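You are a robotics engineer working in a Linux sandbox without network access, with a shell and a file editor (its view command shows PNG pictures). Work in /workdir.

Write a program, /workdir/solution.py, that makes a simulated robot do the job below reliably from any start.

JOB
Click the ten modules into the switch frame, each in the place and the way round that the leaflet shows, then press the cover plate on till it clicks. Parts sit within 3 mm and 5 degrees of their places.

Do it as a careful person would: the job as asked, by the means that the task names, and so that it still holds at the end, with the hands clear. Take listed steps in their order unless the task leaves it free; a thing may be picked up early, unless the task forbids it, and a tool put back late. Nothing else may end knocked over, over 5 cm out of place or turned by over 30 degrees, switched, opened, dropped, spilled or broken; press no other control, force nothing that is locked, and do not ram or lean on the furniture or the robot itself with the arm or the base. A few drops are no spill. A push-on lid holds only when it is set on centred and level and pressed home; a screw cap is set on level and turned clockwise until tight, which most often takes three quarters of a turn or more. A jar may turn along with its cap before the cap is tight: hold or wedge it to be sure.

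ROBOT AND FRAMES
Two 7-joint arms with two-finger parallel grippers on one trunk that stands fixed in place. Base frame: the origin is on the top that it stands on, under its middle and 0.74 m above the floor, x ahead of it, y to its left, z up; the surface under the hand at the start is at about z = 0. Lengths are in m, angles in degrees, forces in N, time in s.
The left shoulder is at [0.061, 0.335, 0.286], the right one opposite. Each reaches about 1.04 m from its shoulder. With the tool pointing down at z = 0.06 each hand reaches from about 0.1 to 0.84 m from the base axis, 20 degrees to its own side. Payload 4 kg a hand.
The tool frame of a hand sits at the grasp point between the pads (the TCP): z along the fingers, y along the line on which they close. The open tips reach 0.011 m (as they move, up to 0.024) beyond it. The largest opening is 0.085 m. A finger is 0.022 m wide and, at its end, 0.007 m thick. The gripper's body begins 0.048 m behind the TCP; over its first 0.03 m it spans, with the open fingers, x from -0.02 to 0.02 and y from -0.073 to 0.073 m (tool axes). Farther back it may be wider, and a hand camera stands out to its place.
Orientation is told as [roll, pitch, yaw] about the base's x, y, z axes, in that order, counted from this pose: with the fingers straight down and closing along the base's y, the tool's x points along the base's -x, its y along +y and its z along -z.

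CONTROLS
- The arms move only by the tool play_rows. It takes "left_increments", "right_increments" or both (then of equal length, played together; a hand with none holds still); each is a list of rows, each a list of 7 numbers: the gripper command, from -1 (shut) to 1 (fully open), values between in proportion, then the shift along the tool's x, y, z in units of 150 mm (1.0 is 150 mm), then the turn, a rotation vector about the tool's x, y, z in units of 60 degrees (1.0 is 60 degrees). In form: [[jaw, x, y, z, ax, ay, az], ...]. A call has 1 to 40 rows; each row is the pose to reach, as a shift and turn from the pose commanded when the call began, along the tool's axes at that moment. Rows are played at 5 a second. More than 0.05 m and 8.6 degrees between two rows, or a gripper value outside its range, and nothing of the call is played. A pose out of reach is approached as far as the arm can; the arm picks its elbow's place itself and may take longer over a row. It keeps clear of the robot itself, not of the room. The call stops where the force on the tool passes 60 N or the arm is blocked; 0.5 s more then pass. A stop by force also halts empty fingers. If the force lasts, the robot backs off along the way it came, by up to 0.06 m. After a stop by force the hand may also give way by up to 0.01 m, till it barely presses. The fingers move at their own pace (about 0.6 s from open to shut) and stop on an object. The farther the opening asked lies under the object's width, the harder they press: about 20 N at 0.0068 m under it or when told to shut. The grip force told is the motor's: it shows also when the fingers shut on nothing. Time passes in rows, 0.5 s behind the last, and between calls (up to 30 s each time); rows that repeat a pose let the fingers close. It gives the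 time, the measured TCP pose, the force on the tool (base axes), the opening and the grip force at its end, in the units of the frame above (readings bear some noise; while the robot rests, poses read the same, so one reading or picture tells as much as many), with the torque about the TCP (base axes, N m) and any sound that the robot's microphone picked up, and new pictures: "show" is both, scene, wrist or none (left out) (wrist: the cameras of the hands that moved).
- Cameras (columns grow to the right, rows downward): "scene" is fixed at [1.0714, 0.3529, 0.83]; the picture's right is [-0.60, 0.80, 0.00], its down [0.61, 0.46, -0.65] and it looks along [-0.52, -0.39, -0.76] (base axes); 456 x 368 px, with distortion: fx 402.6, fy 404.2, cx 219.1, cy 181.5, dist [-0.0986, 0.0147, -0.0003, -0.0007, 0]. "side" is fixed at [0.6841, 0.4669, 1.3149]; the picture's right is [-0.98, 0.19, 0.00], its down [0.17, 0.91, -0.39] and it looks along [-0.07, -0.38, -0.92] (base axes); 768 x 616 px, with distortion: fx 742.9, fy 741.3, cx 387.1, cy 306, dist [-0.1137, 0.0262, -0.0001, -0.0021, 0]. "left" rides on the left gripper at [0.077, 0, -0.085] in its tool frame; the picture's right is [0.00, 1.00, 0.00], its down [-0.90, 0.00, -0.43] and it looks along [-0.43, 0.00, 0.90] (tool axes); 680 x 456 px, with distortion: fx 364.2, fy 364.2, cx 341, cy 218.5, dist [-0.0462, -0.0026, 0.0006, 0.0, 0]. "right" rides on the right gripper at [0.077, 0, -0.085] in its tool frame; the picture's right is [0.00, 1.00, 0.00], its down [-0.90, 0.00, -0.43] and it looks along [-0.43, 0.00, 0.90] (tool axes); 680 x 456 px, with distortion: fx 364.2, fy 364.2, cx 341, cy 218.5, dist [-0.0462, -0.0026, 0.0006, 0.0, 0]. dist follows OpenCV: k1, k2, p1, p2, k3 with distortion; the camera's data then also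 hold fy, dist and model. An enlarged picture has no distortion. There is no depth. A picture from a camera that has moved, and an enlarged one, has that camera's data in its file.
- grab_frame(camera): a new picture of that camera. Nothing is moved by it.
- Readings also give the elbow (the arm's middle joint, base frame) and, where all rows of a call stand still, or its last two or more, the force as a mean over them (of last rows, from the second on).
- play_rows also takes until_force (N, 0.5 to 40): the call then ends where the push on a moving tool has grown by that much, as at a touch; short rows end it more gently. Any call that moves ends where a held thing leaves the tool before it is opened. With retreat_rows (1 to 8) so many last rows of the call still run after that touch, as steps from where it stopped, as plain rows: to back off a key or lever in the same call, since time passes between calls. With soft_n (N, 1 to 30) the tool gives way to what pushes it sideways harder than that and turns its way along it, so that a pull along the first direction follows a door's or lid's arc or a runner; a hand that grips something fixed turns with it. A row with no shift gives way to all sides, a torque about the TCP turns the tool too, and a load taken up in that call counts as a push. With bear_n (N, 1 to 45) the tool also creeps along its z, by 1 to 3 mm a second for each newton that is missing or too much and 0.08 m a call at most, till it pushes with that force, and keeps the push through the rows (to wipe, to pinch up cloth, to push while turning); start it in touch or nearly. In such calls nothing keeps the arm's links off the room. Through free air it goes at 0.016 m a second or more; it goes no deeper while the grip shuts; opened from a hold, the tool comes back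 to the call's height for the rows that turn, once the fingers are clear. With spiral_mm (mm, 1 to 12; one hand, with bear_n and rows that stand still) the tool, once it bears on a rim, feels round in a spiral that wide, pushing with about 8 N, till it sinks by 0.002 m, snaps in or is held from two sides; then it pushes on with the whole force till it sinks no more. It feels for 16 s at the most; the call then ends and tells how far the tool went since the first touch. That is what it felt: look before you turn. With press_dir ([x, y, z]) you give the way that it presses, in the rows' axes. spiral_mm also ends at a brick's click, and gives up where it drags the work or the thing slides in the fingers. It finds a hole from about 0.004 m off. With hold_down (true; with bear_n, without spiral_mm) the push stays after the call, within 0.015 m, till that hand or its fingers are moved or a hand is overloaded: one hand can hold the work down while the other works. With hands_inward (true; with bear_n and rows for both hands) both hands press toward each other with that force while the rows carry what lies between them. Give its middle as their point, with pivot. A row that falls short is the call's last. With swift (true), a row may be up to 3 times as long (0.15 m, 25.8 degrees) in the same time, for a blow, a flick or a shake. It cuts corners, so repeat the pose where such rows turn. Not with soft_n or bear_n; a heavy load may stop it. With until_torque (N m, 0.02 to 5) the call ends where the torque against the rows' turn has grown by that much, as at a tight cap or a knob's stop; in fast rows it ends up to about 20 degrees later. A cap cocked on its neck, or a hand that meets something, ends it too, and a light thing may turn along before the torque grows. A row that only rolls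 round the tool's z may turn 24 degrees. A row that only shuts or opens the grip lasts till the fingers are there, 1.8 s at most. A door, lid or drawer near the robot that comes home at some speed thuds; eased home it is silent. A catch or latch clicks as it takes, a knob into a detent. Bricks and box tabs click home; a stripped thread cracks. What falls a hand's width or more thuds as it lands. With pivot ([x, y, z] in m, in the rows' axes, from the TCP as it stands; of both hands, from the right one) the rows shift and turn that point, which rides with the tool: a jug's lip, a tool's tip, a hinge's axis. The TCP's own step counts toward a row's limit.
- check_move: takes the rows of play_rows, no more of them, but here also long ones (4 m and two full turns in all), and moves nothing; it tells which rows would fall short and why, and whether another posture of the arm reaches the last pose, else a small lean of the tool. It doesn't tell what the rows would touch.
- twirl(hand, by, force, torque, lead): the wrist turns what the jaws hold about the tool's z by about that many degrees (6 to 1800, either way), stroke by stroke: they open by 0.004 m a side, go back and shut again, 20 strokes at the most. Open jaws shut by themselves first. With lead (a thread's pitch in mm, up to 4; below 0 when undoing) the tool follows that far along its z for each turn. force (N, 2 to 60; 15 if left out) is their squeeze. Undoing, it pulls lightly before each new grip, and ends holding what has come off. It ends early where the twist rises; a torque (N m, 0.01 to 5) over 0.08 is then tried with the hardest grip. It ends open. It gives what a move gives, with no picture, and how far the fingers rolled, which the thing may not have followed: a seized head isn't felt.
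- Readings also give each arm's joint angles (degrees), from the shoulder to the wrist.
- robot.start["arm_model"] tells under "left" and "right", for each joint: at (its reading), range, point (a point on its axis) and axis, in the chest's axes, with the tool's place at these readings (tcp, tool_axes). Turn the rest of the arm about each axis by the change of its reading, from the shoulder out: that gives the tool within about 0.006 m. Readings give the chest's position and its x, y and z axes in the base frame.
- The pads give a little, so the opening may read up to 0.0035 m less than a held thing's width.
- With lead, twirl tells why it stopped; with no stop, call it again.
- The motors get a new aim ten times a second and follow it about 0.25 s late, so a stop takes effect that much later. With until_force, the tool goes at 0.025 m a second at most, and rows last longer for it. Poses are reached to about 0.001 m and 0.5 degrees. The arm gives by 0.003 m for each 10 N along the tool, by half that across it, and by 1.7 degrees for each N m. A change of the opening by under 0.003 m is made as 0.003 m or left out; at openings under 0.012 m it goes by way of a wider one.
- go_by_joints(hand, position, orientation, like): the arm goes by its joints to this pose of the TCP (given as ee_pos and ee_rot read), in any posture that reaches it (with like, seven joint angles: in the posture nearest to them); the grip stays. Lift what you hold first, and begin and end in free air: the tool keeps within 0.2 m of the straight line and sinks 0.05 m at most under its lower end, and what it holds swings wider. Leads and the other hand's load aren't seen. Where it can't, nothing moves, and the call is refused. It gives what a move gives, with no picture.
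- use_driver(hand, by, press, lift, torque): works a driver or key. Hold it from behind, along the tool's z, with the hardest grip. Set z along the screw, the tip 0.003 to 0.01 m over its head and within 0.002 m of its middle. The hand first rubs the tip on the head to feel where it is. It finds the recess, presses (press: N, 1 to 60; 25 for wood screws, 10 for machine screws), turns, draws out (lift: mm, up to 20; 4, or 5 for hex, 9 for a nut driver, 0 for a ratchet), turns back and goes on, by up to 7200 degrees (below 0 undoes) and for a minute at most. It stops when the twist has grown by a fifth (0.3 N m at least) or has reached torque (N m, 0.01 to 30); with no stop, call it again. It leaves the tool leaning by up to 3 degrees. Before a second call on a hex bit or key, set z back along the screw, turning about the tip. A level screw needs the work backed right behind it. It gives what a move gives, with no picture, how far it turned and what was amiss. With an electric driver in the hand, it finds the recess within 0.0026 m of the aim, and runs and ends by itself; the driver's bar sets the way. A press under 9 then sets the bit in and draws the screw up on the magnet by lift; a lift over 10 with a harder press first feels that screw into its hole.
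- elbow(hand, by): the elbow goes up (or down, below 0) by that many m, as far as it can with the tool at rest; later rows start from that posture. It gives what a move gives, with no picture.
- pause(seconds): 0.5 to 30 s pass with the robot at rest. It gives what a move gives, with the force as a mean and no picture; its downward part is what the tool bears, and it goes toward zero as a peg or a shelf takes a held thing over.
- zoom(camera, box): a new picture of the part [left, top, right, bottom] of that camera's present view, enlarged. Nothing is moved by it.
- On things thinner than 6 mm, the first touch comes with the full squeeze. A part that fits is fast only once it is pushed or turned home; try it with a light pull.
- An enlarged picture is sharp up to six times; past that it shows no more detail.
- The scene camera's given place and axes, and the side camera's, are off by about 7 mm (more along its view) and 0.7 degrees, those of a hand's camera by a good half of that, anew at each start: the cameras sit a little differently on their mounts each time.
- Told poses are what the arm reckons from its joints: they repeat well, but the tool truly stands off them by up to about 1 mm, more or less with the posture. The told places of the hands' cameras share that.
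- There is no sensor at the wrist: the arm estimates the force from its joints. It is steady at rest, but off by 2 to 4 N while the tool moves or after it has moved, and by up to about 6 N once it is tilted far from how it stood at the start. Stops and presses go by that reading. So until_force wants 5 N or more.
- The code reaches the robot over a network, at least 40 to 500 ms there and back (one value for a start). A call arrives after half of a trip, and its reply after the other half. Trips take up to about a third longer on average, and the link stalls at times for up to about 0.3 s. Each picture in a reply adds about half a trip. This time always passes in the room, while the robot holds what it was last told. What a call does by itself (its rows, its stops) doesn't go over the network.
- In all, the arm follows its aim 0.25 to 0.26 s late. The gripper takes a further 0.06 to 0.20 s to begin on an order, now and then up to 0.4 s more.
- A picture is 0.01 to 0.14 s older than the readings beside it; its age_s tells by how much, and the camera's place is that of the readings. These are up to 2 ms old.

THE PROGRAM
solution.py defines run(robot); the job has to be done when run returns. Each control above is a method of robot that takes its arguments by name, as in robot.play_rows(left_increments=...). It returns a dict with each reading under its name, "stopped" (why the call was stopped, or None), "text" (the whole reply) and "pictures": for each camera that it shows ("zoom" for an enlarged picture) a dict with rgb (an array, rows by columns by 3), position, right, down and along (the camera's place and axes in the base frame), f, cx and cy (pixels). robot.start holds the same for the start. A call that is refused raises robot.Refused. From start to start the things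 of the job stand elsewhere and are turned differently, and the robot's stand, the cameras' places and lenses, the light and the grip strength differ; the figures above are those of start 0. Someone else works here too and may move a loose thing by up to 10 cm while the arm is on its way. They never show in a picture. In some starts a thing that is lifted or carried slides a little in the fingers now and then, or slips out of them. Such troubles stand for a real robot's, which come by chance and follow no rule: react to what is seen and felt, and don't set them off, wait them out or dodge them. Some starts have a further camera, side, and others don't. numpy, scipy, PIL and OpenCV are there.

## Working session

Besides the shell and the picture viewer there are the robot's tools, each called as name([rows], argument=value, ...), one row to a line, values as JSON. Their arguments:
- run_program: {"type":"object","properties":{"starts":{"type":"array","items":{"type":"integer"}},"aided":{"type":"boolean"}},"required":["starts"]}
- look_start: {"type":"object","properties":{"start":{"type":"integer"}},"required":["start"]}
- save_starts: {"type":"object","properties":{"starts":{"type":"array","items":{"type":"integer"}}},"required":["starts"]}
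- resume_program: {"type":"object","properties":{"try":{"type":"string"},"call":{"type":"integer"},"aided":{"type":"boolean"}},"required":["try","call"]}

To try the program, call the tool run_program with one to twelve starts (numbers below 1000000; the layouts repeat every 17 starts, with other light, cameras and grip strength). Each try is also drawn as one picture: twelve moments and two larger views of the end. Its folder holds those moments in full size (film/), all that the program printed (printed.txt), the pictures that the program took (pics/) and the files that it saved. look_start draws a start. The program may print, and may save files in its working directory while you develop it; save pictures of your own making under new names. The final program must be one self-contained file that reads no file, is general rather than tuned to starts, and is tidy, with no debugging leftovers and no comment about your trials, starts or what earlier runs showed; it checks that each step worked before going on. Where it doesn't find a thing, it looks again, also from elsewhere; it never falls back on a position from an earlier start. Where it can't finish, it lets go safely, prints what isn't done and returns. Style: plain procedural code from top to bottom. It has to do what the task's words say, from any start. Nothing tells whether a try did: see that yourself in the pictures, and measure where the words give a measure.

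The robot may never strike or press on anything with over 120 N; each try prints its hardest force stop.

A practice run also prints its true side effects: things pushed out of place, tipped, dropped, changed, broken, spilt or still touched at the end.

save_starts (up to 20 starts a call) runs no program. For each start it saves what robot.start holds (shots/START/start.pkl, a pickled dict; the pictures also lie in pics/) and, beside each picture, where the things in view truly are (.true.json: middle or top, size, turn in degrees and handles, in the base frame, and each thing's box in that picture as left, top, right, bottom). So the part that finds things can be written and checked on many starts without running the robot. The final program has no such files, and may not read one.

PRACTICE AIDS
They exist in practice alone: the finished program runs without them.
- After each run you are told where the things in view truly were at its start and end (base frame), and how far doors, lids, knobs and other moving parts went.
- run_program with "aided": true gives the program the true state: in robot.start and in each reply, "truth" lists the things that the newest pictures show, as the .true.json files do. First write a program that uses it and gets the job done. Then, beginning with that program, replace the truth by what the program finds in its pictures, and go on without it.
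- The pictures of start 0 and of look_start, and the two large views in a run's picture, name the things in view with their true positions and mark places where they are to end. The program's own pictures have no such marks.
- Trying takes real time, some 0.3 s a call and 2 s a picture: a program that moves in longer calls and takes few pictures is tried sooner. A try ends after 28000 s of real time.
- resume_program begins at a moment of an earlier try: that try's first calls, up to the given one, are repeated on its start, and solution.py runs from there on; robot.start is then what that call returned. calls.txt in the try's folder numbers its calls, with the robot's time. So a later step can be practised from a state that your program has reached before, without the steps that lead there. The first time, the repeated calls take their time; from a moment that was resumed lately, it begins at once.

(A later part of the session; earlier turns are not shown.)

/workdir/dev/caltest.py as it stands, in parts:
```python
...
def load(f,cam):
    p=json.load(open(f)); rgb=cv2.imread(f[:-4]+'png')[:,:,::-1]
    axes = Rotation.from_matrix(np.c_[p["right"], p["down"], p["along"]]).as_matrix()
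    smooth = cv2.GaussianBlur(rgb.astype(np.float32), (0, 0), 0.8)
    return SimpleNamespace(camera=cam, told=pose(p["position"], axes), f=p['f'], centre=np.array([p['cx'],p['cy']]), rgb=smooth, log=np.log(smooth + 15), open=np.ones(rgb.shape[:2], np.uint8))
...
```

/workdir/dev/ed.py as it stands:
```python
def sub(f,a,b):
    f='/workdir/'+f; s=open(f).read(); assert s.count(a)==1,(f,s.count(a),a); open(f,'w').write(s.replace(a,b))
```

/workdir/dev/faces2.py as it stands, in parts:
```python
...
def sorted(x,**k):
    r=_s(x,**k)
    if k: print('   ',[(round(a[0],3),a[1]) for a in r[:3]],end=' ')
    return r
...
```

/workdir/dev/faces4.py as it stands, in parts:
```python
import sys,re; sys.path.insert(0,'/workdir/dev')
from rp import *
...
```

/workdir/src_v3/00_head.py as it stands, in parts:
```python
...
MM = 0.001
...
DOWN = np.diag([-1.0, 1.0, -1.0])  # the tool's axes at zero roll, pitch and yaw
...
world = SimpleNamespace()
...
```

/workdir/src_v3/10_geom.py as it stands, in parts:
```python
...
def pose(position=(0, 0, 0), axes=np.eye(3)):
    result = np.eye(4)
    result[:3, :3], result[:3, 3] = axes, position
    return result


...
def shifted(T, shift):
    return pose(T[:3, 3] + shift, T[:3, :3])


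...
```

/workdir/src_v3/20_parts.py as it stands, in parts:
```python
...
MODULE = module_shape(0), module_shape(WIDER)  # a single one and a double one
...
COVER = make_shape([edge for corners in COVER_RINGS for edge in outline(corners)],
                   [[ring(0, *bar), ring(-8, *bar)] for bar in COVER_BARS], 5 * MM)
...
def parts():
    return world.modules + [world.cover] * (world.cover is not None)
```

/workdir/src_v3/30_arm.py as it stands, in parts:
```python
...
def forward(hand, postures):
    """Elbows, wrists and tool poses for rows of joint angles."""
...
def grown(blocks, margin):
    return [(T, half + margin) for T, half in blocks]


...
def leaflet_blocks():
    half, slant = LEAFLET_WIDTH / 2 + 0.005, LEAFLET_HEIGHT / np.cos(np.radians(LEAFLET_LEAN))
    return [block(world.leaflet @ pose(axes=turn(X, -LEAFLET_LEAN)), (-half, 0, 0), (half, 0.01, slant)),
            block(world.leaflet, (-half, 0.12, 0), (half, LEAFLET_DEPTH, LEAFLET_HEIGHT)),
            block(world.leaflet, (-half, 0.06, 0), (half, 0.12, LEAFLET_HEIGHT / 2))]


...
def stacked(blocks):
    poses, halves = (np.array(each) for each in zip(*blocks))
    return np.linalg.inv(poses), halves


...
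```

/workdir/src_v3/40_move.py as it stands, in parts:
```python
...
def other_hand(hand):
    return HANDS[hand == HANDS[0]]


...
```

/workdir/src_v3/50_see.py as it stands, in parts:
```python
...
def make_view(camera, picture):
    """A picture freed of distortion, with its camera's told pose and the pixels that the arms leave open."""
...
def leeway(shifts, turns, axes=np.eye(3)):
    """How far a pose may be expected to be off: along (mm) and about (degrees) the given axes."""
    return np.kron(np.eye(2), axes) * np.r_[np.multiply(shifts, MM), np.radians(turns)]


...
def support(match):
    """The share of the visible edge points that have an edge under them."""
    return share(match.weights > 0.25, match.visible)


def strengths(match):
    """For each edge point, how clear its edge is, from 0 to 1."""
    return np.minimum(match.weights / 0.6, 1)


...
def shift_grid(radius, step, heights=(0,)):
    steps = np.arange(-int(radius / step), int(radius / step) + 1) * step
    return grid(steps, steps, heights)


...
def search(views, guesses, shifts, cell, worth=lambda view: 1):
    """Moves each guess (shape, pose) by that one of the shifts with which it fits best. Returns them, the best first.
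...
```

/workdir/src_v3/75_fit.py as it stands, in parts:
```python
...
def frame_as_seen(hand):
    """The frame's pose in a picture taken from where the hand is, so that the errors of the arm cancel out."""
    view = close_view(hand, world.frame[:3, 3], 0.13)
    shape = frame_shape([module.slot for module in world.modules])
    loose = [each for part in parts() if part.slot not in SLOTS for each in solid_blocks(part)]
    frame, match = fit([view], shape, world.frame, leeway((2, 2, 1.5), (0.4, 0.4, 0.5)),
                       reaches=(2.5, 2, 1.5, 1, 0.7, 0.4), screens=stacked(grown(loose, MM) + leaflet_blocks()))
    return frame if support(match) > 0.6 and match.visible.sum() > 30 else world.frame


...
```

View /workdir/start0/pics/000_side.png

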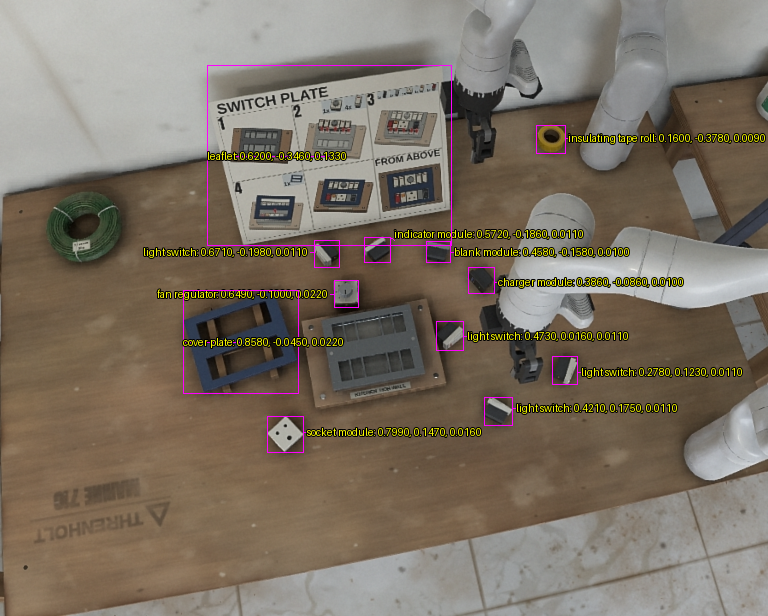

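```bash
cd /workdir; L=runs/030_start31337/log.txt; grep -E "\] (flat|cal) " $L | cut -c1-140; grep -E "SETBACK|CLICK" $L | cut -c1-120 | head -70; grep -E "frame seen" $L | head -30
```

```text
[5 16s] flat True (617.6 22.6 47.4 | -0.2 0.5) 0.95
[7 20s] flat True (617.1 21.4 48.1 | -0.1 0.5) 1.0
[9 24s] flat True (619.6 23.4 48.0 | -0.3 0.4) 0.96
[11 37s] flat True (620.9 21.1 47.9 | -0.1 0.2) 0.96
[13 42s] flat True (619.5 19.5 48.2 | -0.1 0.4) 0.95
[13 42s] cal left (619.0 21.4 48.4 | -0.1 0.0) [-2.56 -0.38 -0.07] [-0.3   0.18 -0.05]
[16 50s] flat True (612.9 22.4 55.5 | 0.1 0.2) 0.98
[18 62s] flat True (622.8 21.4 57.0 | 0.2 0.2) 0.99
[20 67s] flat True (613.1 16.9 53.3 | -0.0 0.2) 1.0
[22 79s] flat True (617.6 30.2 55.9 | 0.2 0.3) 0.95
[24 84s] flat True (623.4 25.5 57.3 | 0.2 0.3) 0.98
[24 84s] cal right (619.0 23.6 48.4 | -0.1 0.0) [-0.37  2.09  9.93] [ 0.17 -0.15  0.18]
[28 97s] flat True (863.5 -90.1 25.8 | 9.4 0.1) 1.0
[58 148s] next_step SETBACK the part is not between the fingers
[76 185s] travel SETBACK the arm was stopped on its way
[130 288s] CLICK fan regulator (0, 2) True 1
[191 406s] CLICK light switch (0, 0) True 1
[303 624s] CLICK light switch (0, 1) True 1
[349 702s] CLICK light switch (0, 3) True 1
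[394 783s] CLICK light switch (0, 4) True 1
[426 838s] CLICK socket (1, 2) True 1
[465 897s] next_step SETBACK the module does not enter its slot
[510 956s] next_step SETBACK the module does not enter its slot
[554 1014s] next_step SETBACK the module does not enter its slot
[595 1071s] next_step SETBACK the module does not enter its slot
[640 1131s] next_step SETBACK the module does not enter its slot
[684 1190s] next_step SETBACK the module does not enter its slot
[728 1251s] next_step SETBACK the module does not enter its slot
[770 1310s] next_step SETBACK the module does not enter its slot
[812 1366s] next_step SETBACK the module does not enter its slot
[859 1447s] next_step SETBACK the module does not enter its slot
[903 1507s] next_step SETBACK the module does not enter its slot
[944 1564s] next_step SETBACK the module does not enter its slot
[947 1568s] travel SETBACK the arm was stopped on its way
[987 1636s] next_step SETBACK the module does not enter its slot
[1028 1691s] next_step SETBACK the module does not enter its slot
[1072 1750s] next_step SETBACK the module does not enter its slot
[1115 1809s] next_step SETBACK the module does not enter its slot
[1159 1870s] next_step SETBACK the module does not enter its slot
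[1235 1995s] next_step SETBACK the module does not enter its slot
[1307 2124s] CLICK power switch (1, 0) True 1
[1347 2188s] next_step SETBACK the module does not enter its slot
[1389 2243s] next_step SETBACK the module does not enter its slot
[1432 2302s] next_step SETBACK the module does not enter its slot
[1476 2361s] next_step SETBACK the module does not enter its slot
[1522 2425s] next_step SETBACK the module does not enter its slot
[1566 2486s] next_step SETBACK the module does not enter its slot
[1609 2543s] next_step SETBACK the module does not enter its slot
[1651 2602s] next_step SETBACK the module does not enter its slot
[1696 2666s] next_step SETBACK the module does not enter its slot
[1736 2723s] next_step SETBACK the module does not enter its slot
[1778 2782s] next_step SETBACK the module does not enter its slot
[1819 2840s] next_step SETBACK the module does not enter its slot
[1865 2903s] next_step SETBACK the module does not enter its slot
[1904 2962s] CLICK charger (1, 4) True 1
[1939 3009s] next_step SETBACK the module does not enter its slot
[1955 3034s] next_step SETBACK the part has slipped out of the fingers
[1986 3097s] travel SETBACK the arm was stopped on its way
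[2060 3226s] next_step SETBACK the module does not enter its slot
[2101 3283s] next_step SETBACK the module does not enter its slot
[2144 3343s] next_step SETBACK the module does not enter its slot
[2189 3404s] next_step SETBACK the module does not enter its slot
    if not getattr(e, 'told', 0): L(name, 'SETBACK', e); e.told = 1; DEV.setbacks += 1; guard()
[113 262s] frame seen True [ 0.3 -0.3  0.3] 0.3 sup 0.98 of 236
[120 273s] frame seen True [ 0.6 -0.3  0.4] 0.4 sup 0.98 of 308
[123 275s] frame seen True [ 0.1 -0.2  0.3] 0.4 sup 1.00 of 314
[177 385s] frame seen True [-0.1 -1.9  0.6] 0.2 sup 0.98 of 218
[182 393s] frame seen True [-0.3 -2.2  0.2] 0.3 sup 0.94 of 278
[185 395s] frame seen True [ 0.3 -2.   0.8] 0.2 sup 0.95 of 281
[288 600s] frame seen True [ 0.2 -2.3  0.3] 0.1 sup 0.96 of 246
[293 609s] frame seen True [ 0.3 -2.3  0.4] 0.2 sup 1.00 of 312
[296 611s] frame seen True [-0.1 -2.1  0.7] 0.2 sup 0.99 of 315
[333 678s] frame seen True [-0.2 -2.1  0.2] 0.4 sup 1.00 of 232
[340 689s] frame seen True [ 0.1 -2.2  0.4] 0.3 sup 0.97 of 293
[343 691s] frame seen True [-0.1 -2.1  0.6] 0.3 sup 0.96 of 294
[378 760s] frame seen True [ 0.5 -0.4  0.5] 0.1 sup 1.00 of 200
[385 770s] frame seen True [ 0.3 -0.4  0.5] 0.1 sup 1.00 of 247
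[388 772s] frame seen True [ 0.3 -0.5  0.4] 0.2 sup 1.00 of 248
[408 809s] frame seen True [0.3 0.1 0.2] 0.4 sup 0.99 of 242
[415 820s] frame seen True [0.2 0.1 0.1] 0.3 sup 0.98 of 322
[418 822s] frame seen True [ 0.1 -0.  -0. ] 0.3 sup 0.97 of 322
[442 867s] frame seen True [ 0.1  1.  -0.1] 0.2 sup 0.84 of 238
[450 876s] frame seen True [-0.   0.8 -0.6] 0.5 sup 0.83 of 239
[460 888s] frame seen True [-0.   0.8 -0.5] 0.3 sup 0.84 of 239
[487 926s] frame seen True [-0.1  0.8 -0. ] 0.3 sup 0.84 of 238
[497 938s] frame seen True [-0.2 -0.4 -1.5] 0.6 sup 0.71 of 239
[506 949s] frame seen True [-0.1  0.6 -0.4] 0.3 sup 0.84 of 239
[533 986s] frame seen True [ 0.   0.7 -0.1] 0.2 sup 0.85 of 238
[542 997s] frame seen True [-0.   0.8  0.1] 0.4 sup 0.83 of 238
[549 1005s] frame seen True [ 0.   0.7 -0.1] 0.3 sup 0.82 of 240
[575 1045s] frame seen True [ 0.1  0.8 -0.1] 0.3 sup 0.83 of 238
[582 1053s] frame seen True [0.2 0.8 0.1] 0.3 sup 0.85 of 237
[591 1064s] frame seen True [ 0.1  0.8 -0.2] 0.4 sup 0.81 of 239
```

```bash
cd /workdir && L=runs/030_start31337/log.txt; awk -F'[][ ]' '$2>=426 && $2<=512' $L | cut -c1-200; ls runs/030_start31337 | grep -E "^v(44|45|46)"
```

```text
[426 838s]  slide {'step': 0.012, 'rest': 1} [-0.5 -0.1  0.4] z 141.4 F [-0.1, 2.9, -1.6] gap 0.0
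[426 838s] CLICK socket (1, 2) True 1
[426 838s] plan_fit blank/upright (603.1 191.3 0.8 | -91.1 0.0) (1, 3) ('left tilt 0 w 44.6 gap 59.6 cost 2.3', array([ 24.,  47.,  -7.,  68.,   5.,  65., -31.]))
[428 844s]  travel right (269.9 -280.0 375.8 | 133.5 0.0) q [-44. -20. -37. 105. -12.  91. 142.] dq 1.3
[429 845s]  slide {'gap': 0.0596, 'rest': 0} False z 375.5 F [2.5, 0.0, -0.2] gap 0.0596
[430 849s]  travel left (603.2 191.3 106.2 | 88.9 0.0) q [ 18.  45.   7.  78.  -6.  58. -99.] dq 2.2
[431 849s] again blank/upright (603.1 192.0 1.1 | -91.1 0.0) judged [(1.0, 0.8), (1.0, 0.8)]
[432 851s]  slide {'rest': 1} [-0.6 -0.4 -0.2] z 81.2 F [0.7, 0.7, -0.3] gap 0.0596
[433 853s]  slide {'step': 0.005, 'until_force': 10} [0.1 0.9 0.3] z 46.7 F [0.1, 0.5, 1.3] gap 0.0596
[434 855s]  slide {'gap': 0, 'rest': 0} False z 47.0 F [0.2, 0.6, 1.5] gap 0.0445
[435 857s]  slide {'step': 0.012, 'rest': 0} [ 0.2  0.1 -0.5] z 106.5 F [1.2, 1.3, -2.9] gap 0.0445
[435 857s]  vias 1
[437 862s]  travel left (586.1 59.5 132.3 | -0.1 0.0) q [ 24.  47.  -7.  68.   5.  65. -31.] dq 0.6
[438 864s]  slide {} [-0.  -0.2  0.5] z 110.8 F [1.7, 1.7, -0.8] gap 0.0445
[439 865s]  slide {} [-0.   0.  -0.8] z 109.5 F [1.2, 1.1, -0.8] gap 0.0445
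[440 867s]  slide {} [ 0.2 -0.1  0. ] z 110.3 F [0.7, 0.7, -2.2] gap 0.0445
[441 867s] held: slip [0.4 0.7 0. ] [ 0.1 -0.1  0. ] True like 0.99 sup 1.00 gap 0.0445 9
[442 867s] frame seen True [ 0.1  1.  -0.1] 0.2 sup 0.84 of 238
[443 869s]  slide {} [0.1 0.3 0.3] z 110.6 F [0.5, 0.5, -1.5] gap 0.0445
[444 871s] play_rows stopped in row 6 (left hand): the force on the tool changed by as much as was asked; the c []
[444 871s]  slide {'step': 0.005, 'until_force': 10} [ 0.7  0.1 21.1] z 94.9 F [-0.1, -0.9, 1.4] gap 0.0445
[445 872s]  slide {'step': 0.012, 'rest': 1} [-0.4  0.8 -0.2] z 111.6 F [-0.1, 1.3, -3.2] gap 0.0445
[446 874s]  slide {} [ 0.2 -0.3  0.3] z 110.6 F [1.0, 1.9, -2.3] gap 0.0445
[447 875s]  slide {} [-0.5  0.2 -0.1] z 110.2 F [0.8, -0.1, -1.3] gap 0.0445
[448 876s]  slide {} [-0.4  0.1 -0.2] z 110.1 F [0.6, -0.3, -1.6] gap 0.0445
[449 876s] held: slip [-0.1  0.   0.3] [ 0.  -0.2  0. ] True like 1.00 sup 1.00 gap 0.0445 9
[450 876s] frame seen True [-0.   0.8 -0.6] 0.5 sup 0.83 of 239
[451 879s]  slide {} [ 0.7 -0.5 -0.1] z 110.0 F [-0.3, -0.7, -1.4] gap 0.0445
[452 880s]  slide {} [-0.4  0.4 -0.1] z 110.0 F [2.1, 0.0, -0.2] gap 0.0445
[453 881s]  slide {} [ 0.1 -0.  -0.1] z 110.0 F [1.2, 0.4, -0.8] gap 0.0445
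[454 883s] play_rows stopped in row 6 (left hand): the force on the tool changed by as much as was asked; the c []
[454 883s]  slide {'step': 0.005, 'until_force': 10} [ 0.6 -0.7 21.4] z 95.0 F [1.6, 0.8, 1.8] gap 0.0445
[455 885s]  slide {'step': 0.012, 'rest': 1} [-0.7  0.4  0.3] z 111.9 F [2.2, 1.2, -1.7] gap 0.0445
[456 886s]  slide {} [-0.4 -0.1 -0.7] z 110.0 F [2.1, 0.9, -2.7] gap 0.0445
[457 887s]  slide {} [ 0.7 -0.  -0.3] z 110.4 F [1.5, 0.1, -1.1] gap 0.0445
[458 888s]  slide {} [ 0.4 -0.2  0.6] z 111.3 F [0.4, 0.5, -2.1] gap 0.0445
[459 888s] held: slip [ 0.1 -0.3 -0.1] [-0.  0. -0.] True like 1.00 sup 1.00 gap 0.0445 9
[460 888s] frame seen True [-0.   0.8 -0.5] 0.3 sup 0.84 of 239
[461 891s]  slide {} [-0.5  0.7 -0.2] z 109.8 F [0.0, -0.1, 0.0] gap 0.0445
[462 892s]  slide {} [ 0.2 -0.4  0.4] z 110.4 F [-0.4, 0.0, -0.8] gap 0.0445
[463 894s]  slide {} [-0.4  0.2 -0. ] z 110.0 F [1.6, -0.8, -1.6] gap 0.0445
[464 895s] play_rows stopped in row 6 (left hand): the force on the tool changed by as much as was asked; the c []
[464 895s]  slide {'step': 0.005, 'until_force': 10} [ 0.4 -0.4 21.4] z 94.9 F [1.2, 0.4, 1.5] gap 0.0445
[465 897s]  slide {'step': 0.012, 'rest': 1} [-0.3  0.1  0.1] z 111.6 F [1.4, 1.0, -1.7] gap 0.0445
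[465 897s] next_step SETBACK the module does not enter its slot
[466 898s]  slide {'step': 0.012, 'rest': 1} [ 0.  -0.2 -0.5] z 130.2 F [0.2, -0.2, -2.8] gap 0.0445
[467 898s] held: slip [-0.5 -0.1  0.7] [-0.   1.7 -0. ] True like 0.97 sup 0.99 gap 0.0445 9
[467 898s]  vias 1
[469 902s]  travel left (589.1 228.7 106.9 | 30.0 1.3) q [  6.  43.  -7.  82.   5.  57. -44.] dq 1.0
[470 902s] held: slip [ 0.3  0.4 -0.7] [ 0.2 -1.4 -0.2] True like 1.00 sup 1.00 gap 0.0445 9
[471 904s]  slide {'rest': 1} [-0.  -0.2  0.5] z 91.7 F [0.3, 1.1, -0.5] gap 0.0445
[472 907s]  slide {'step': 0.005, 'until_force': 8} [0.7 0.3 1.6] z 46.8 F [-0.1, 0.6, 2.5] gap 0.0445
[473 909s]  slide {'gap': 0.0595, 'rest': 0} False z 44.6 F [0.4, -0.2, -0.7] gap 0.0596
[474 910s]  slide {'step': 0.012, 'rest': 1} [-0.3 -0.2  0.6] z 105.2 F [1.1, 0.5, -1.5] gap 0.0596
[474 910s] recovered None
[474 910s] plan_fit blank/upright (588.7 228.3 0.0 | -150.0 0.0) (1, 3) ('left tilt 0 w 44.6 gap 59.6 cost 0.2', array([ 24.,  47.,  -7.,  68.,   5.,  65., -31.]))
[475 912s]  slide {'gap': 0.0596, 'rest': 0} False z 105.0 F [0.8, 0.8, -1.6] gap 0.0596
[476 912s]  travel left (588.7 228.3 105.3 | 30.0 0.0) q [  7.  42.  -7.  83.   6.  55. -46.] dq 2.0
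[477 912s] again blank/upright (588.8 228.1 0.9 | -150.2 0.1) judged [(1.0, 0.8), (1.0, 0.8)]
[478 914s]  slide {'rest': 1} [-0.7  0.5 -0.5] z 80.8 F [0.3, -0.6, 0.2] gap 0.0596
[479 917s]  slide {'step': 0.005, 'until_force': 10} [0.2 0.3 0.1] z 46.4 F [2.3, 1.2, 0.7] gap 0.0596
[480 919s]  slide {'gap': 0, 'rest': 0} False z 46.4 F [2.0, 0.6, -0.7] gap 0.0445
[481 921s]  slide {'step': 0.012, 'rest': 0} [-0.6 -0.2  0.2] z 106.6 F [1.0, -0.5, -3.0] gap 0.0445
[481 921s]  vias 1
[483 923s]  travel left (585.6 59.4 131.8 | 0.1 0.2) q [ 24.  47.  -7.  68.   5.  65. -31.] dq 0.9
[484 925s]  slide {} [-0.2  0.1 -0.7] z 109.1 F [0.3, 0.2, -1.2] gap 0.0445
[485 926s]  slide {} [-0.  -0.   0.3] z 110.1 F [-0.1, 0.3, -2.0] gap 0.0445
[486 926s] held: slip [0.1 0.7 0.4] [ 0.1 -0.1 -0.1] True like 1.00 sup 1.00 gap 0.0445 9
[487 926s] frame seen True [-0.1  0.8 -0. ] 0.3 sup 0.84 of 238
[488 928s]  slide {} [-0.2 -0.1 -0.2] z 110.0 F [0.9, 0.3, -0.9] gap 0.0445
[489 930s]  slide {} [ 0.8  0.1 -0.3] z 109.9 F [0.4, 0.5, 0.1] gap 0.0445
[490 931s]  slide {} [0.1 0.1 0.4] z 110.6 F [0.0, 1.0, 0.3] gap 0.0445
[491 933s] play_rows stopped in row 7 (left hand): the force on the tool changed by as much as was asked; the c []
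[491 933s]  slide {'step': 0.005, 'until_force': 10} [ 0.2 -0.6 20.8] z 94.5 F [1.6, 1.8, -0.6] gap 0.0445
[492 934s]  slide {'step': 0.012, 'rest': 1} [-0.7  1.   0. ] z 111.7 F [2.2, 0.1, -2.1] gap 0.0445
[493 936s]  slide {} [ 0.4 -0.4 -0.1] z 110.2 F [0.6, 1.0, -1.0] gap 0.0445
[494 937s]  slide {} [-0.1  0.4  0.3] z 110.6 F [0.4, 0.4, -1.6] gap 0.0445
[495 938s]  slide {} [-0.2  0.2 -0.4] z 109.9 F [1.0, 0.5, -0.8] gap 0.0445
[496 938s] held: slip [ 0.2  0.1 -0.2] [ 0.   0.4 -0. ] True like 1.00 sup 1.00 gap 0.0445 9
[497 938s] frame seen True [-0.2 -0.4 -1.5] 0.6 sup 0.71 of 239
[498 941s]  slide {} [ 0.3 -0.8 -0.1] z 108.9 F [-0.8, 0.3, -0.3] gap 0.0445
[499 942s]  slide {} [-0.4 -0.  -0.1] z 108.9 F [1.3, -0.3, -0.5] gap 0.0445
[500 944s] play_rows stopped in row 6 (left hand): the force on the tool changed by as much as was asked; the c []
[500 944s]  slide {'step': 0.005, 'until_force': 10} [ 0.1  0.1 21.6] z 94.1 F [0.8, 1.5, -0.6] gap 0.0445
[501 945s]  slide {'step': 0.012, 'rest': 1} [-0.6  0.3  0. ] z 110.5 F [-0.3, 0.4, -1.7] gap 0.0445
[502 947s]  slide {} [ 0.1 -0.3 -0.2] z 109.8 F [-0.1, 1.8, -2.9] gap 0.0445
[503 948s]  slide {} [0.2 0.2 0.5] z 110.5 F [1.4, 2.1, -2.0] gap 0.0445
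[504 949s]  slide {} [0.2 0.2 0.3] z 110.3 F [1.8, 2.2, -1.8] gap 0.0445
[505 949s] held: slip [ 0.1 -0.2 -0.1] [ 0.  -0.3 -0.1] True like 1.00 sup 1.00 gap 0.0445 9
[506 949s] frame seen True [-0.1  0.6 -0.4] 0.3 sup 0.84 of 239
[507 952s]  slide {} [ 0.4 -0.3 -0.6] z 108.9 F [1.5, 2.3, -1.1] gap 0.0445
[508 953s]  slide {} [-0.4 -0.2 -0.1] z 109.4 F [1.5, 0.8, -0.6] gap 0.0445
[509 955s] play_rows stopped in row 6 (left hand): the force on the tool changed by as much as was asked; the c []
[509 955s]  slide {'step': 0.005, 'until_force': 10} [-0.   0.2 21.6] z 94.6 F [1.0, 1.0, -0.4] gap 0.0445
[510 956s]  slide {'step': 0.012, 'rest': 1} [-0.3  0.   0.4] z 111.4 F [0.3, 0.1, -2.8] gap 0.0445
[510 956s] next_step SETBACK the module does not enter its slot
[511 958s]  slide {'step': 0.012, 'rest': 1} [-0.4  0.3 -0.3] z 129.8 F [3.4, 0.5, -3.2] gap 0.0445
[512 958s] held: slip [ 0.2  0.3 -0.3] [ 0.1 -0.  -0. ] True like 0.98 sup 1.00 gap 0.0445 9
[512 958s]  vias 1
v441_107_held.jpg
v442_108_frame.jpg
v449_109_held.jpg
v450_110_frame.jpg
v459_111_held.jpg
v460_112_frame.jpg
v467_113_held.jpg
```

```bash
cd /workdir && python3 -c "
import cv2,numpy as np
a=[cv2.imread('runs/030_start31337/'+f) for f in ('v441_107_held.jpg','v442_108_frame.jpg')]
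a=[cv2.resize(x,None,fx=900/x.shape[0],fy=900/x.shape[0],interpolation=cv2.INTER_CUBIC) for x in a]
cv2.imwrite('view/a.png',np.hstack(a)); print(np.hstack(a).shape)"
```

```text
(900, 2690, 3)
```

View /workdir/view/a.png

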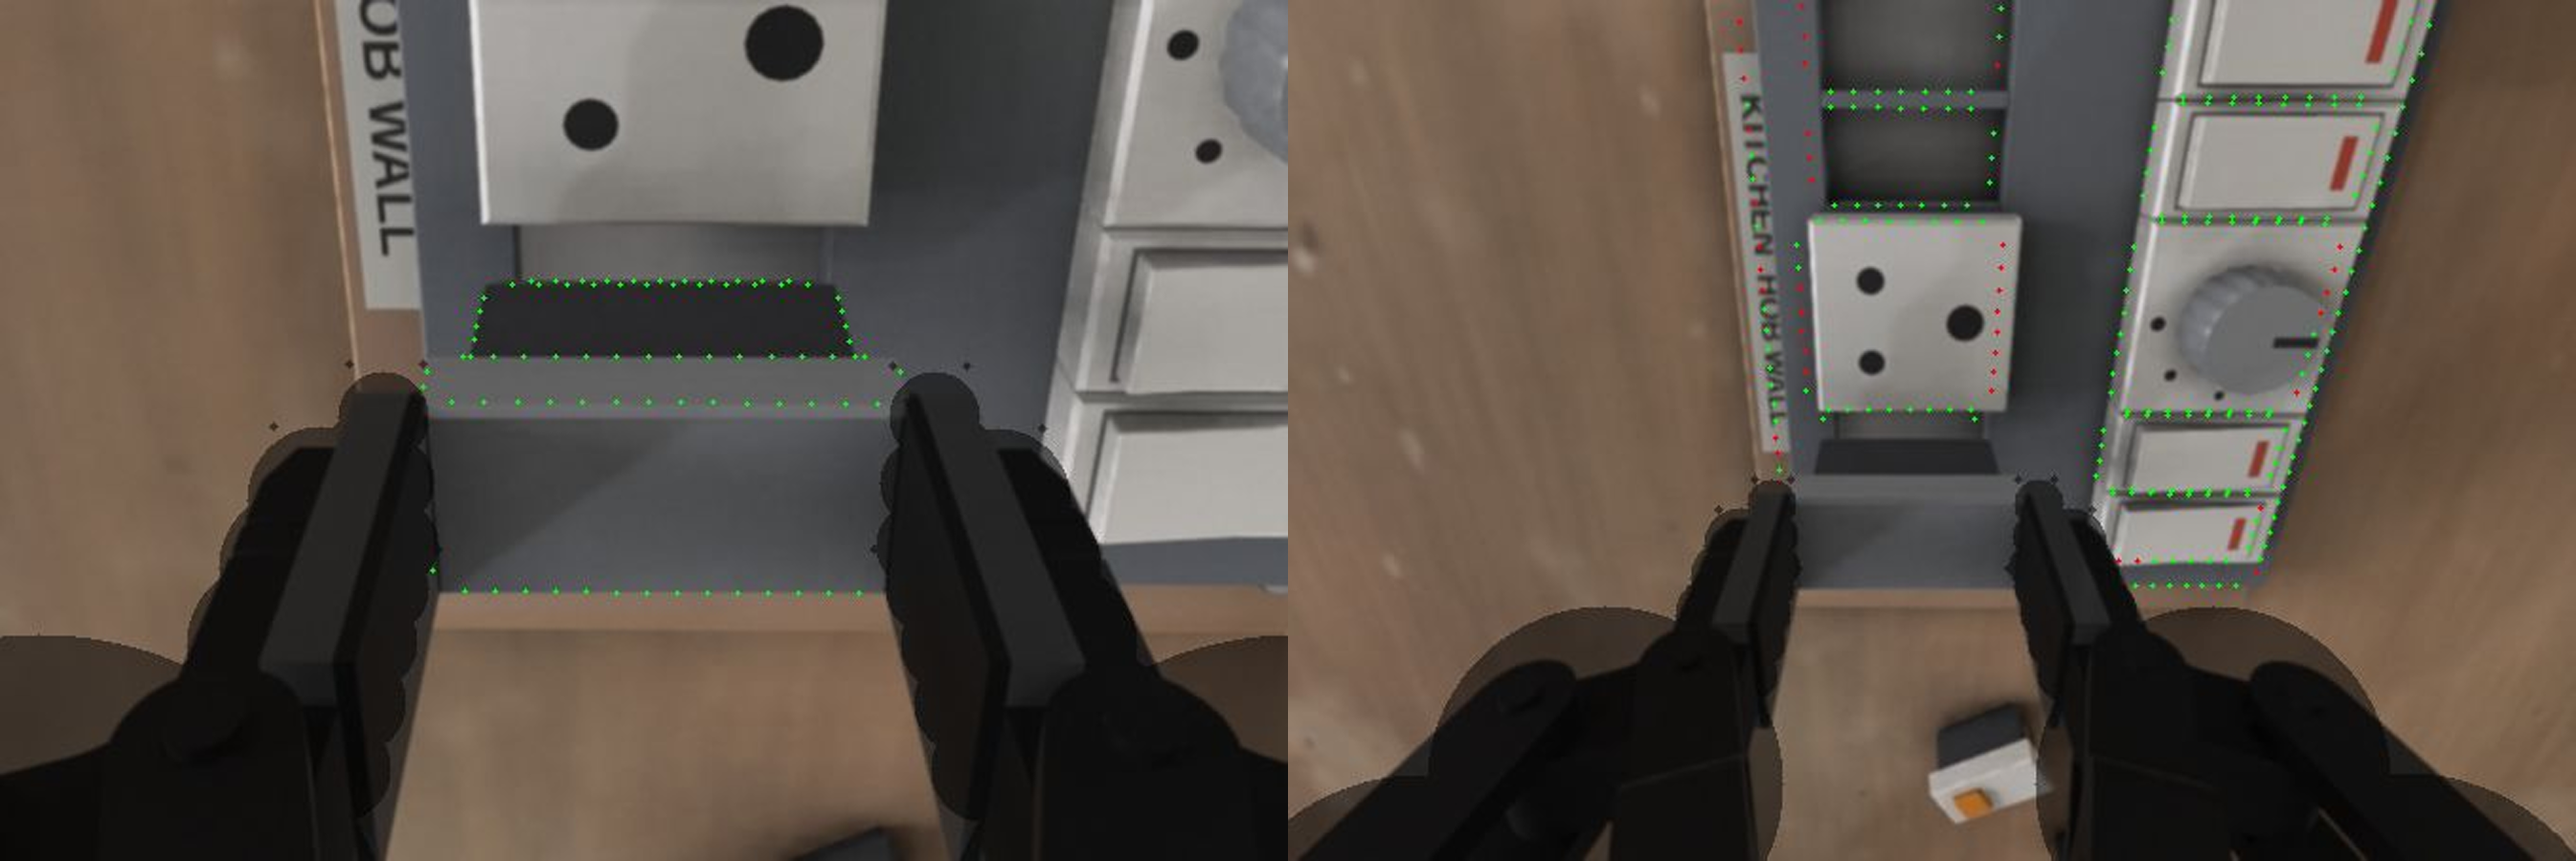

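```bash
cd /workdir && head -30 runs/030_start31337/calls.txt | cut -c1-150; ls runs/030_start31337/pics | wc -l; ls runs/030_start31337/pics | tail -4; grep -c zoom runs/030_start31337/calls.txt; ls runs/030_start90909/pics | grep -c zoom.png;  grep -c zoom runs/030_start90909/calls.txt; df -h /workdir | tail -1
```

```text
1 5.3 s go_by_joints
2 10.5 s go_by_joints
3 10.7 s grab_frame
4 15.9 s go_by_joints
5 16.2 s zoom
6 20.0 s go_by_joints
7 20.3 s zoom
8 24.5 s go_by_joints
9 24.7 s zoom
10 37.4 s go_by_joints
11 37.6 s zoom
12 42.2 s go_by_joints
13 42.4 s zoom
14 46.4 s go_by_joints
15 50.1 s go_by_joints
16 50.4 s zoom
17 62.3 s go_by_joints
18 62.5 s zoom
19 67.4 s go_by_joints
20 67.6 s zoom
21 79.2 s go_by_joints
22 79.4 s zoom
23 84.5 s go_by_joints
24 84.8 s zoom
25 87.4 s go_by_joints
26 87.6 s grab_frame
27 97.0 s go_by_joints
28 97.2 s zoom
29 102.1 s go_by_joints
30 102.3 s zoom
956
993_zoom.json
993_zoom.png
999_zoom.json
999_zoom.png
466
130
130
/dev/vda        252G   13G   69G  16% /
```

```bash
cd /workdir && cat > dev/frametest.py <<'EOF'
import sys, glob, json, time, re, pickle, os
from types import SimpleNamespace
src=sys.argv[1]
exec(''.join(open(f).read() for f in sorted(glob.glob('/workdir/%s/*.py'%src))))
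np.set_printoptions(suppress=True,linewidth=200)
def num(f): return int(re.match(r'\D*(\d+)',os.path.basename(f))[1])
def zooms(d):
    calls=[int(l.split()[0]) for l in open(d+'/calls.txt') if l.split()[-1]=='zoom']
    fs=sorted(glob.glob(d+'/pics/*_zoom.json'),key=num)
    return dict(zip(calls,fs)) if len(calls)==len(fs) else None
def state(d,n):
    ws=[w for w in sorted(glob.glob(d+'/w*_step.pk')+glob.glob(d+'/w*_recovered.pk'),key=num) if num(w)<n]
    vars(world).update(pickle.load(open(ws[-1],'rb')))
    for p in parts(): p.shape = COVER if p.kind == 'cover' else MODULE[p.double]
def picture(f,hand,gap):
    p=json.load(open(f)); p['rgb']=cv2.imread(f[:-4]+'png')[:,:,::-1]
    axes = Rotation.from_matrix(np.c_[p["right"], p["down"], p["along"]]).as_matrix()
    T=pose(p['position'],axes)
    return p,T
rng=np.random.default_rng(0)
_fit=fit; fits_=[]
def fit(*a,**k): r=_fit(*a,**k); fits_.append(r); return r
for d in sorted(sum((glob.glob(a) for a in sys.argv[3:]),[])):
    Z_=zooms(d)
    if not Z_: print(d,'no map'); continue
    lines=open(d+'/log.txt').read().split('\n'); out=[]; hand=None; t0=time.process_time()
    for a,b in zip(lines,lines[1:]):
        m=re.search(r' travel (\w+) \((\S+) (\S+) (\S+) .* q \[([^]]*)\]',a)
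        if m: hand=m[1]; q=np.array(m[5].split(),float)
        if 'frame seen' in b and 'held:' in a and len(out)<14:
            n=int(b[1:].split()[0]); gap=float(a.split('gap ')[1].split()[0])
            # find the call number among the zooms
            state(d,n)
            if n not in Z_: n=min(k for k in Z_ if k>=n)
            p,C=picture(Z_[n],hand,gap)
            # tool pose: camera position is fixed in the tool; orientation from the posture
            Tt=forward(hand,q)[2][0]; mount=world.cameras[hand].mount
            Tt[:3,3]=C[:3,3]-Tt[:3,:3]@mount[:3,3]
            world.now[hand+'_ee_pos']=Tt[:3,3]; world.now[hand+'_ee_rot']=Rotation.from_matrix(Tt[:3,:3]@DOWN).as_euler('xyz',degrees=True)
            world.now[hand+'_joint angles']=q; world.now[hand+'_finger_gap']=gap
            o=other_hand(hand); To=forward(o,world.parking[o])[2][0]
            world.now[o+'_joint angles']=world.parking[o]; world.now[o+'_ee_pos']=To[:3,3]
            view=make_view(hand,p); close_view=lambda *a: view
            logged=world.frame[:3,3]+np.array(re.search(r'\[([^]]*)\] \S+ sup',b[8:])[1].split(),float)*MM
            e=float(sys.argv[2]); ang=rng.uniform(0,7)
            world.frame=shifted(world.frame,e*MM*np.array([np.cos(ang),np.sin(ang),0]))
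            fits_.clear(); F=frame_as_seen(hand); s=max(support(m) for _,m in fits_)
            dist=np.linalg.norm((F[:3,3]-logged)[:2])/MM
            out.append('%.1f/%.2f%s'%(dist,s,'*' if dist>.7 else ' '))
    print(d[5:].ljust(16),' '.join(out),'%.2fs'%((time.process_time()-t0)/len(out)),flush=True)
EOF
python3 - <<'EOF'
import sys; sys.path.insert(0,'/workdir/dev')
from ed import sub
sub('src/75_fit.py','''    frame, match = fit([view], shape, world.frame, leeway((2, 2, 1.5), (0.4, 0.4, 0.5)),
                       reaches=(2.5, 2, 1.5, 1, 0.7, 0.4), screens=stacked(grown(loose, MM) + leaflet_blocks()))
''','''    screens, freedom = stacked(grown(loose, MM) + leaflet_blocks()), leeway((2, 2, 1.5), (0.4, 0.4, 0.5))
    fits = [fit([view], shape, world.frame @ pose(shift), freedom, (2, 1.5, 1, 0.7, 0.4), screens)
            for shift in shift_grid(4.1 * MM, 2 * MM)]
    frame, match = max(fits, key=lambda each: strengths(each[1]).sum())
''')
EOF
python3 dev/frametest.py src_v3 0 'runs/030_*' > /tmp/f0.txt 2>&1 & python3 dev/frametest.py src_v3 2 'runs/030_*' > /tmp/f1.txt 2>&1; wait; cat /tmp/f0.txt; echo; cat /tmp/f1.txt; python3 dev/frametest.py src 0 'runs/030_*' > /tmp/f0.txt 2>&1 & python3 dev/frametest.py src 2 'runs/030_*' > /tmp/f1.txt 2>&1; wait; echo; cat /tmp/f0.txt; echo; cat /tmp/f1.txt
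```

```text
030_start111111  0.0/0.85  0.0/0.86  0.0/0.89  0.0/0.86  0.0/0.95  0.0/0.85  0.0/0.83  0.0/0.93  0.1/0.86  0.0/0.91  0.3/0.72  0.04s
030_start123456  0.1/0.84  0.0/0.88  0.0/0.88  0.1/0.90  0.1/0.97  0.0/0.79  0.1/0.90  0.1/0.92  0.2/0.78  0.1/0.92  0.5/0.80  0.04s
030_start135790  0.0/0.84  0.1/0.87  0.1/0.91  0.1/0.85  0.0/0.96  0.0/0.80  0.1/0.91  0.1/0.89  0.1/0.89  0.6/0.90  0.5/0.83  0.04s
030_start222222  0.1/0.91  0.0/0.92  0.1/0.85  0.2/0.87  0.1/0.96  0.4/0.87  0.1/0.95  0.0/0.91  0.0/0.78  0.0/0.90  0.0/0.79  0.04s
030_start246810  0.0/0.87  0.0/0.91  0.2/0.91  0.0/0.86  0.1/0.95  0.0/0.83  0.1/0.87  0.1/0.90  0.0/0.90  0.8/0.92* 0.1/0.95  0.4/0.87  0.04s
030_start31337   0.1/0.81  0.1/0.91  0.1/0.88  0.0/0.89  0.0/0.94  0.0/0.84  0.1/0.74  0.2/0.74  0.2/0.76  0.2/0.76  0.3/0.63  0.3/0.71  0.1/0.79  0.1/0.78  0.04s
030_start333333  0.0/0.91  0.0/0.90  0.0/0.91  0.0/0.92  0.0/0.89  0.1/0.83  0.0/0.92  0.2/0.96  0.1/0.96  0.0/0.93  0.7/0.82* 0.04s
030_start369121  0.0/0.88  0.0/0.91  0.1/0.94  0.0/0.88  0.1/0.94  0.0/0.88  0.0/0.85  0.1/0.92  0.1/0.95  0.1/0.90  0.1/0.87  0.04s
030_start444444  0.0/0.88  0.1/0.86  0.1/0.84  0.0/0.88  0.0/0.94  0.0/0.81  0.1/0.83  0.1/0.87  0.1/0.86  0.0/0.93  0.3/0.72  0.04s
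030_start555555  0.0/0.85  0.1/0.89  0.1/0.85  0.0/0.88  0.0/0.94  0.1/0.84  0.0/0.87  0.0/0.87  0.0/0.88  0.0/0.91  0.4/0.87  0.04s
030_start666666  0.1/0.84  0.1/0.91  0.1/0.90  0.0/0.88  0.0/0.93  0.0/0.82  0.1/0.93  0.1/0.87  0.0/0.87  0.1/0.90  0.4/0.84  0.04s
030_start90909   0.0/0.85  0.0/0.92  0.1/0.89  0.1/0.90  0.0/0.82  0.1/0.85  0.1/0.92  0.1/0.86  0.1/0.88  0.0/0.93  0.4/0.83  0.04s

030_start111111  0.0/0.85  0.1/0.86  0.0/0.91  0.0/0.86  0.0/0.95  0.1/0.86  0.0/0.83  0.3/0.93  2.3/0.74* 0.0/0.91  2.3/0.60* 0.04s
030_start123456  0.1/0.84  1.7/0.73* 0.6/0.91  0.1/0.90  0.1/0.96  0.7/0.76* 0.1/0.90  0.0/0.92  1.8/0.73* 0.9/0.91* 3.0/0.64* 0.04s
030_start135790  0.0/0.84  0.1/0.89  0.0/0.93  2.2/0.62* 2.6/0.78* 0.1/0.81  0.0/0.92  0.2/0.89  0.0/0.89  1.9/0.72* 0.7/0.80  0.04s
030_start222222  0.0/0.91  0.0/0.92  0.3/0.85  2.6/0.74* 0.0/0.97  2.7/0.67* 0.5/0.92  1.0/0.87* 1.3/0.85* 0.4/0.90  2.3/0.72* 0.04s
030_start246810  0.0/0.87  1.8/0.75* 0.0/0.92  0.1/0.86  2.6/0.80* 2.1/0.69* 1.8/0.75* 1.8/0.67* 1.4/0.83* 0.6/0.79  1.2/0.87* 2.5/0.75* 0.04s
030_start31337   0.1/0.81  1.5/0.67* 4.3/0.62* 2.7/0.73* 0.4/0.93  2.9/0.75* 1.0/0.75* 2.5/0.80* 0.7/0.74* 2.7/0.84* 2.0/0.76* 1.5/0.68* 0.4/0.77  1.1/0.75* 0.05s
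030_start333333  0.0/0.92  1.2/0.75* 0.1/0.88  2.7/0.81* 0.1/0.89  0.2/0.82  0.1/0.93  2.6/0.76* 0.8/0.93* 0.3/0.89  0.6/0.85  0.04s
030_start369121  3.1/0.63* 0.0/0.91  0.1/0.92  0.4/0.90  0.1/0.95  0.1/0.87  0.9/0.77* 2.3/0.76* 0.1/0.94  0.1/0.90  2.4/0.76* 0.04s
030_start444444  0.0/0.88  2.3/0.59* 0.6/0.85  2.7/0.78* 0.3/0.90  0.1/0.81  0.1/0.83  0.7/0.81* 1.1/0.70* 3.2/0.80* 0.6/0.66  0.04s
030_start555555  2.2/0.55* 0.1/0.89  2.7/0.73* 1.5/0.68* 2.5/0.76* 0.0/0.82  0.0/0.87  0.2/0.88  1.2/0.84* 0.3/0.91  1.3/0.83* 0.04s
030_start666666  0.1/0.84  2.8/0.75* 0.2/0.88  0.8/0.86* 1.7/0.73* 0.1/0.82  1.0/0.79* 1.1/0.71* 0.5/0.87  0.5/0.89  2.9/0.73* 0.04s
030_start90909   0.0/0.85  1.8/0.68* 0.0/0.89  0.1/0.89  0.0/0.82  0.1/0.83  0.5/0.87  0.9/0.82* 0.9/0.88* 2.2/0.72* 0.9/0.82* 0.04s

030_start111111  0.1/0.86  0.0/0.86  0.1/0.91  0.0/0.87  0.0/0.95  0.1/0.86  0.0/0.83  0.0/0.93  0.1/0.86  0.3/0.91  0.3/0.72  0.48s
030_start123456  0.0/0.84  0.1/0.89  0.2/0.91  0.1/0.90  0.0/0.97  0.0/0.79  0.1/0.92  0.1/0.92  0.1/0.78  0.1/0.89  0.1/0.82  0.49s
030_start135790  0.0/0.84  0.2/0.90  0.4/0.93  0.1/0.85  0.1/0.96  0.2/0.82  0.0/0.91  0.2/0.90  0.1/0.89  1.6/0.92* 0.6/0.81  0.51s
030_start222222  0.0/0.91  0.1/0.93  0.1/0.87  0.2/0.87  0.0/0.97  0.7/0.87* 0.8/0.95* 0.9/0.92* 1.2/0.83* 0.4/0.94  2.3/0.86* 0.48s
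030_start246810  0.0/0.88  0.0/0.91  0.0/0.92  0.0/0.87  0.1/0.98  0.1/0.83  0.2/0.86  0.1/0.91  0.0/0.90  1.1/0.93* 0.3/0.94  1.2/0.90* 0.44s
030_start31337   0.1/0.83  0.1/0.93  0.3/0.89  0.1/0.89  0.4/0.94  0.0/0.84  3.8/0.91* 3.6/0.84* 3.7/0.86* 3.8/0.87* 2.3/0.85* 3.5/0.85* 3.8/0.90* 3.9/0.87* 0.45s
030_start333333  0.0/0.92  0.1/0.90  0.0/0.93  0.2/0.92  0.2/0.90  0.1/0.83  0.1/0.94  0.5/0.96  0.1/0.97  0.1/0.93  0.5/0.83  0.44s
030_start369121  0.0/0.88  0.0/0.91  0.3/0.94  0.1/0.88  0.3/0.95  0.2/0.89  0.0/0.84  0.8/0.91* 0.2/0.95  0.2/0.90  0.9/0.88* 0.46s
030_start444444  0.0/0.88  0.2/0.86  0.1/0.84  0.2/0.88  0.0/0.94  0.0/0.81  0.1/0.83  0.3/0.87  0.1/0.87  0.0/0.93  0.3/0.72  0.48s
030_start555555  0.0/0.85  0.1/0.89  0.1/0.87  0.0/0.88  0.4/0.98  0.2/0.84  0.0/0.87  0.1/0.88  0.0/0.87  0.0/0.91  0.2/0.89  0.51s
030_start666666  0.1/0.84  0.1/0.91  0.1/0.92  0.1/0.88  0.1/0.94  0.1/0.82  0.2/0.93  1.1/0.90* 0.1/0.89  0.1/0.89  0.4/0.85  0.49s
030_start90909   0.0/0.85  0.0/0.92  0.2/0.89  0.0/0.90  0.1/0.83  0.1/0.85  0.1/0.92  0.6/0.87  0.1/0.88  0.8/0.93* 0.3/0.84  0.50s

030_start111111  0.0/0.85  0.1/0.86  0.0/0.91  0.0/0.87  0.0/0.95  0.0/0.85  0.0/0.83  0.5/0.93  0.1/0.86  0.2/0.91  0.5/0.71  0.51s
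030_start123456  0.0/0.84  0.1/0.90  0.1/0.91  0.1/0.90  0.0/0.97  0.0/0.79  0.2/0.93  0.1/0.92  0.2/0.78  0.1/0.92  0.2/0.80  0.52s
030_start135790  0.0/0.84  0.0/0.89  0.1/0.92  0.1/0.85  0.1/0.96  0.1/0.81  0.0/0.92  0.2/0.89  0.1/0.89  1.5/0.90* 1.0/0.84* 0.52s
030_start222222  0.1/0.91  0.0/0.92  0.1/0.86  0.2/0.88  0.0/0.97  0.6/0.88  0.8/0.95* 0.5/0.91  1.2/0.84* 0.4/0.95  1.6/0.85* 0.47s
030_start246810  0.2/0.88  0.0/0.91  0.0/0.92  0.1/0.87  0.1/0.95  0.0/0.83  0.1/0.86  0.1/0.91  0.0/0.91  0.5/0.91  0.1/0.97  0.5/0.90  0.44s
030_start31337   0.1/0.83  0.1/0.92  0.1/0.87  0.5/0.89  0.4/0.94  0.0/0.84  3.8/0.91* 3.6/0.88* 2.6/0.85* 3.8/0.87* 1.3/0.81* 3.5/0.85* 3.8/0.90* 2.9/0.87* 0.45s
030_start333333  0.3/0.92  0.1/0.90  0.0/0.93  0.0/0.92  0.2/0.91  0.0/0.84  0.1/0.93  0.5/0.93  0.1/0.96  0.1/0.93  0.8/0.85* 0.46s
030_start369121  0.0/0.88  0.1/0.92  0.1/0.94  0.1/0.89  0.2/0.95  0.1/0.87  0.7/0.86  1.0/0.91* 0.2/0.98  0.2/0.91  0.5/0.87  0.47s
030_start444444  0.0/0.88  0.2/0.86  0.1/0.84  0.0/0.88  0.3/0.94  0.4/0.81  0.1/0.83  0.0/0.85  0.3/0.88  0.0/0.93  0.2/0.68  0.49s
030_start555555  0.0/0.85  0.1/0.89  0.1/0.86  0.0/0.88  0.4/0.98  0.1/0.85  0.1/0.87  0.4/0.91  0.0/0.88  0.1/0.92  0.2/0.89  0.51s
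030_start666666  0.1/0.84  0.1/0.92  0.2/0.91  0.1/0.88  0.0/0.94  0.1/0.83  0.1/0.93  1.1/0.90* 0.0/0.87  0.1/0.89  0.3/0.84  0.49s
030_start90909   0.0/0.85  0.0/0.92  0.2/0.89  0.0/0.89  0.0/0.83  0.2/0.86  0.4/0.87  0.2/0.88  0.3/0.88  0.8/0.93* 0.2/0.87  0.48s
```

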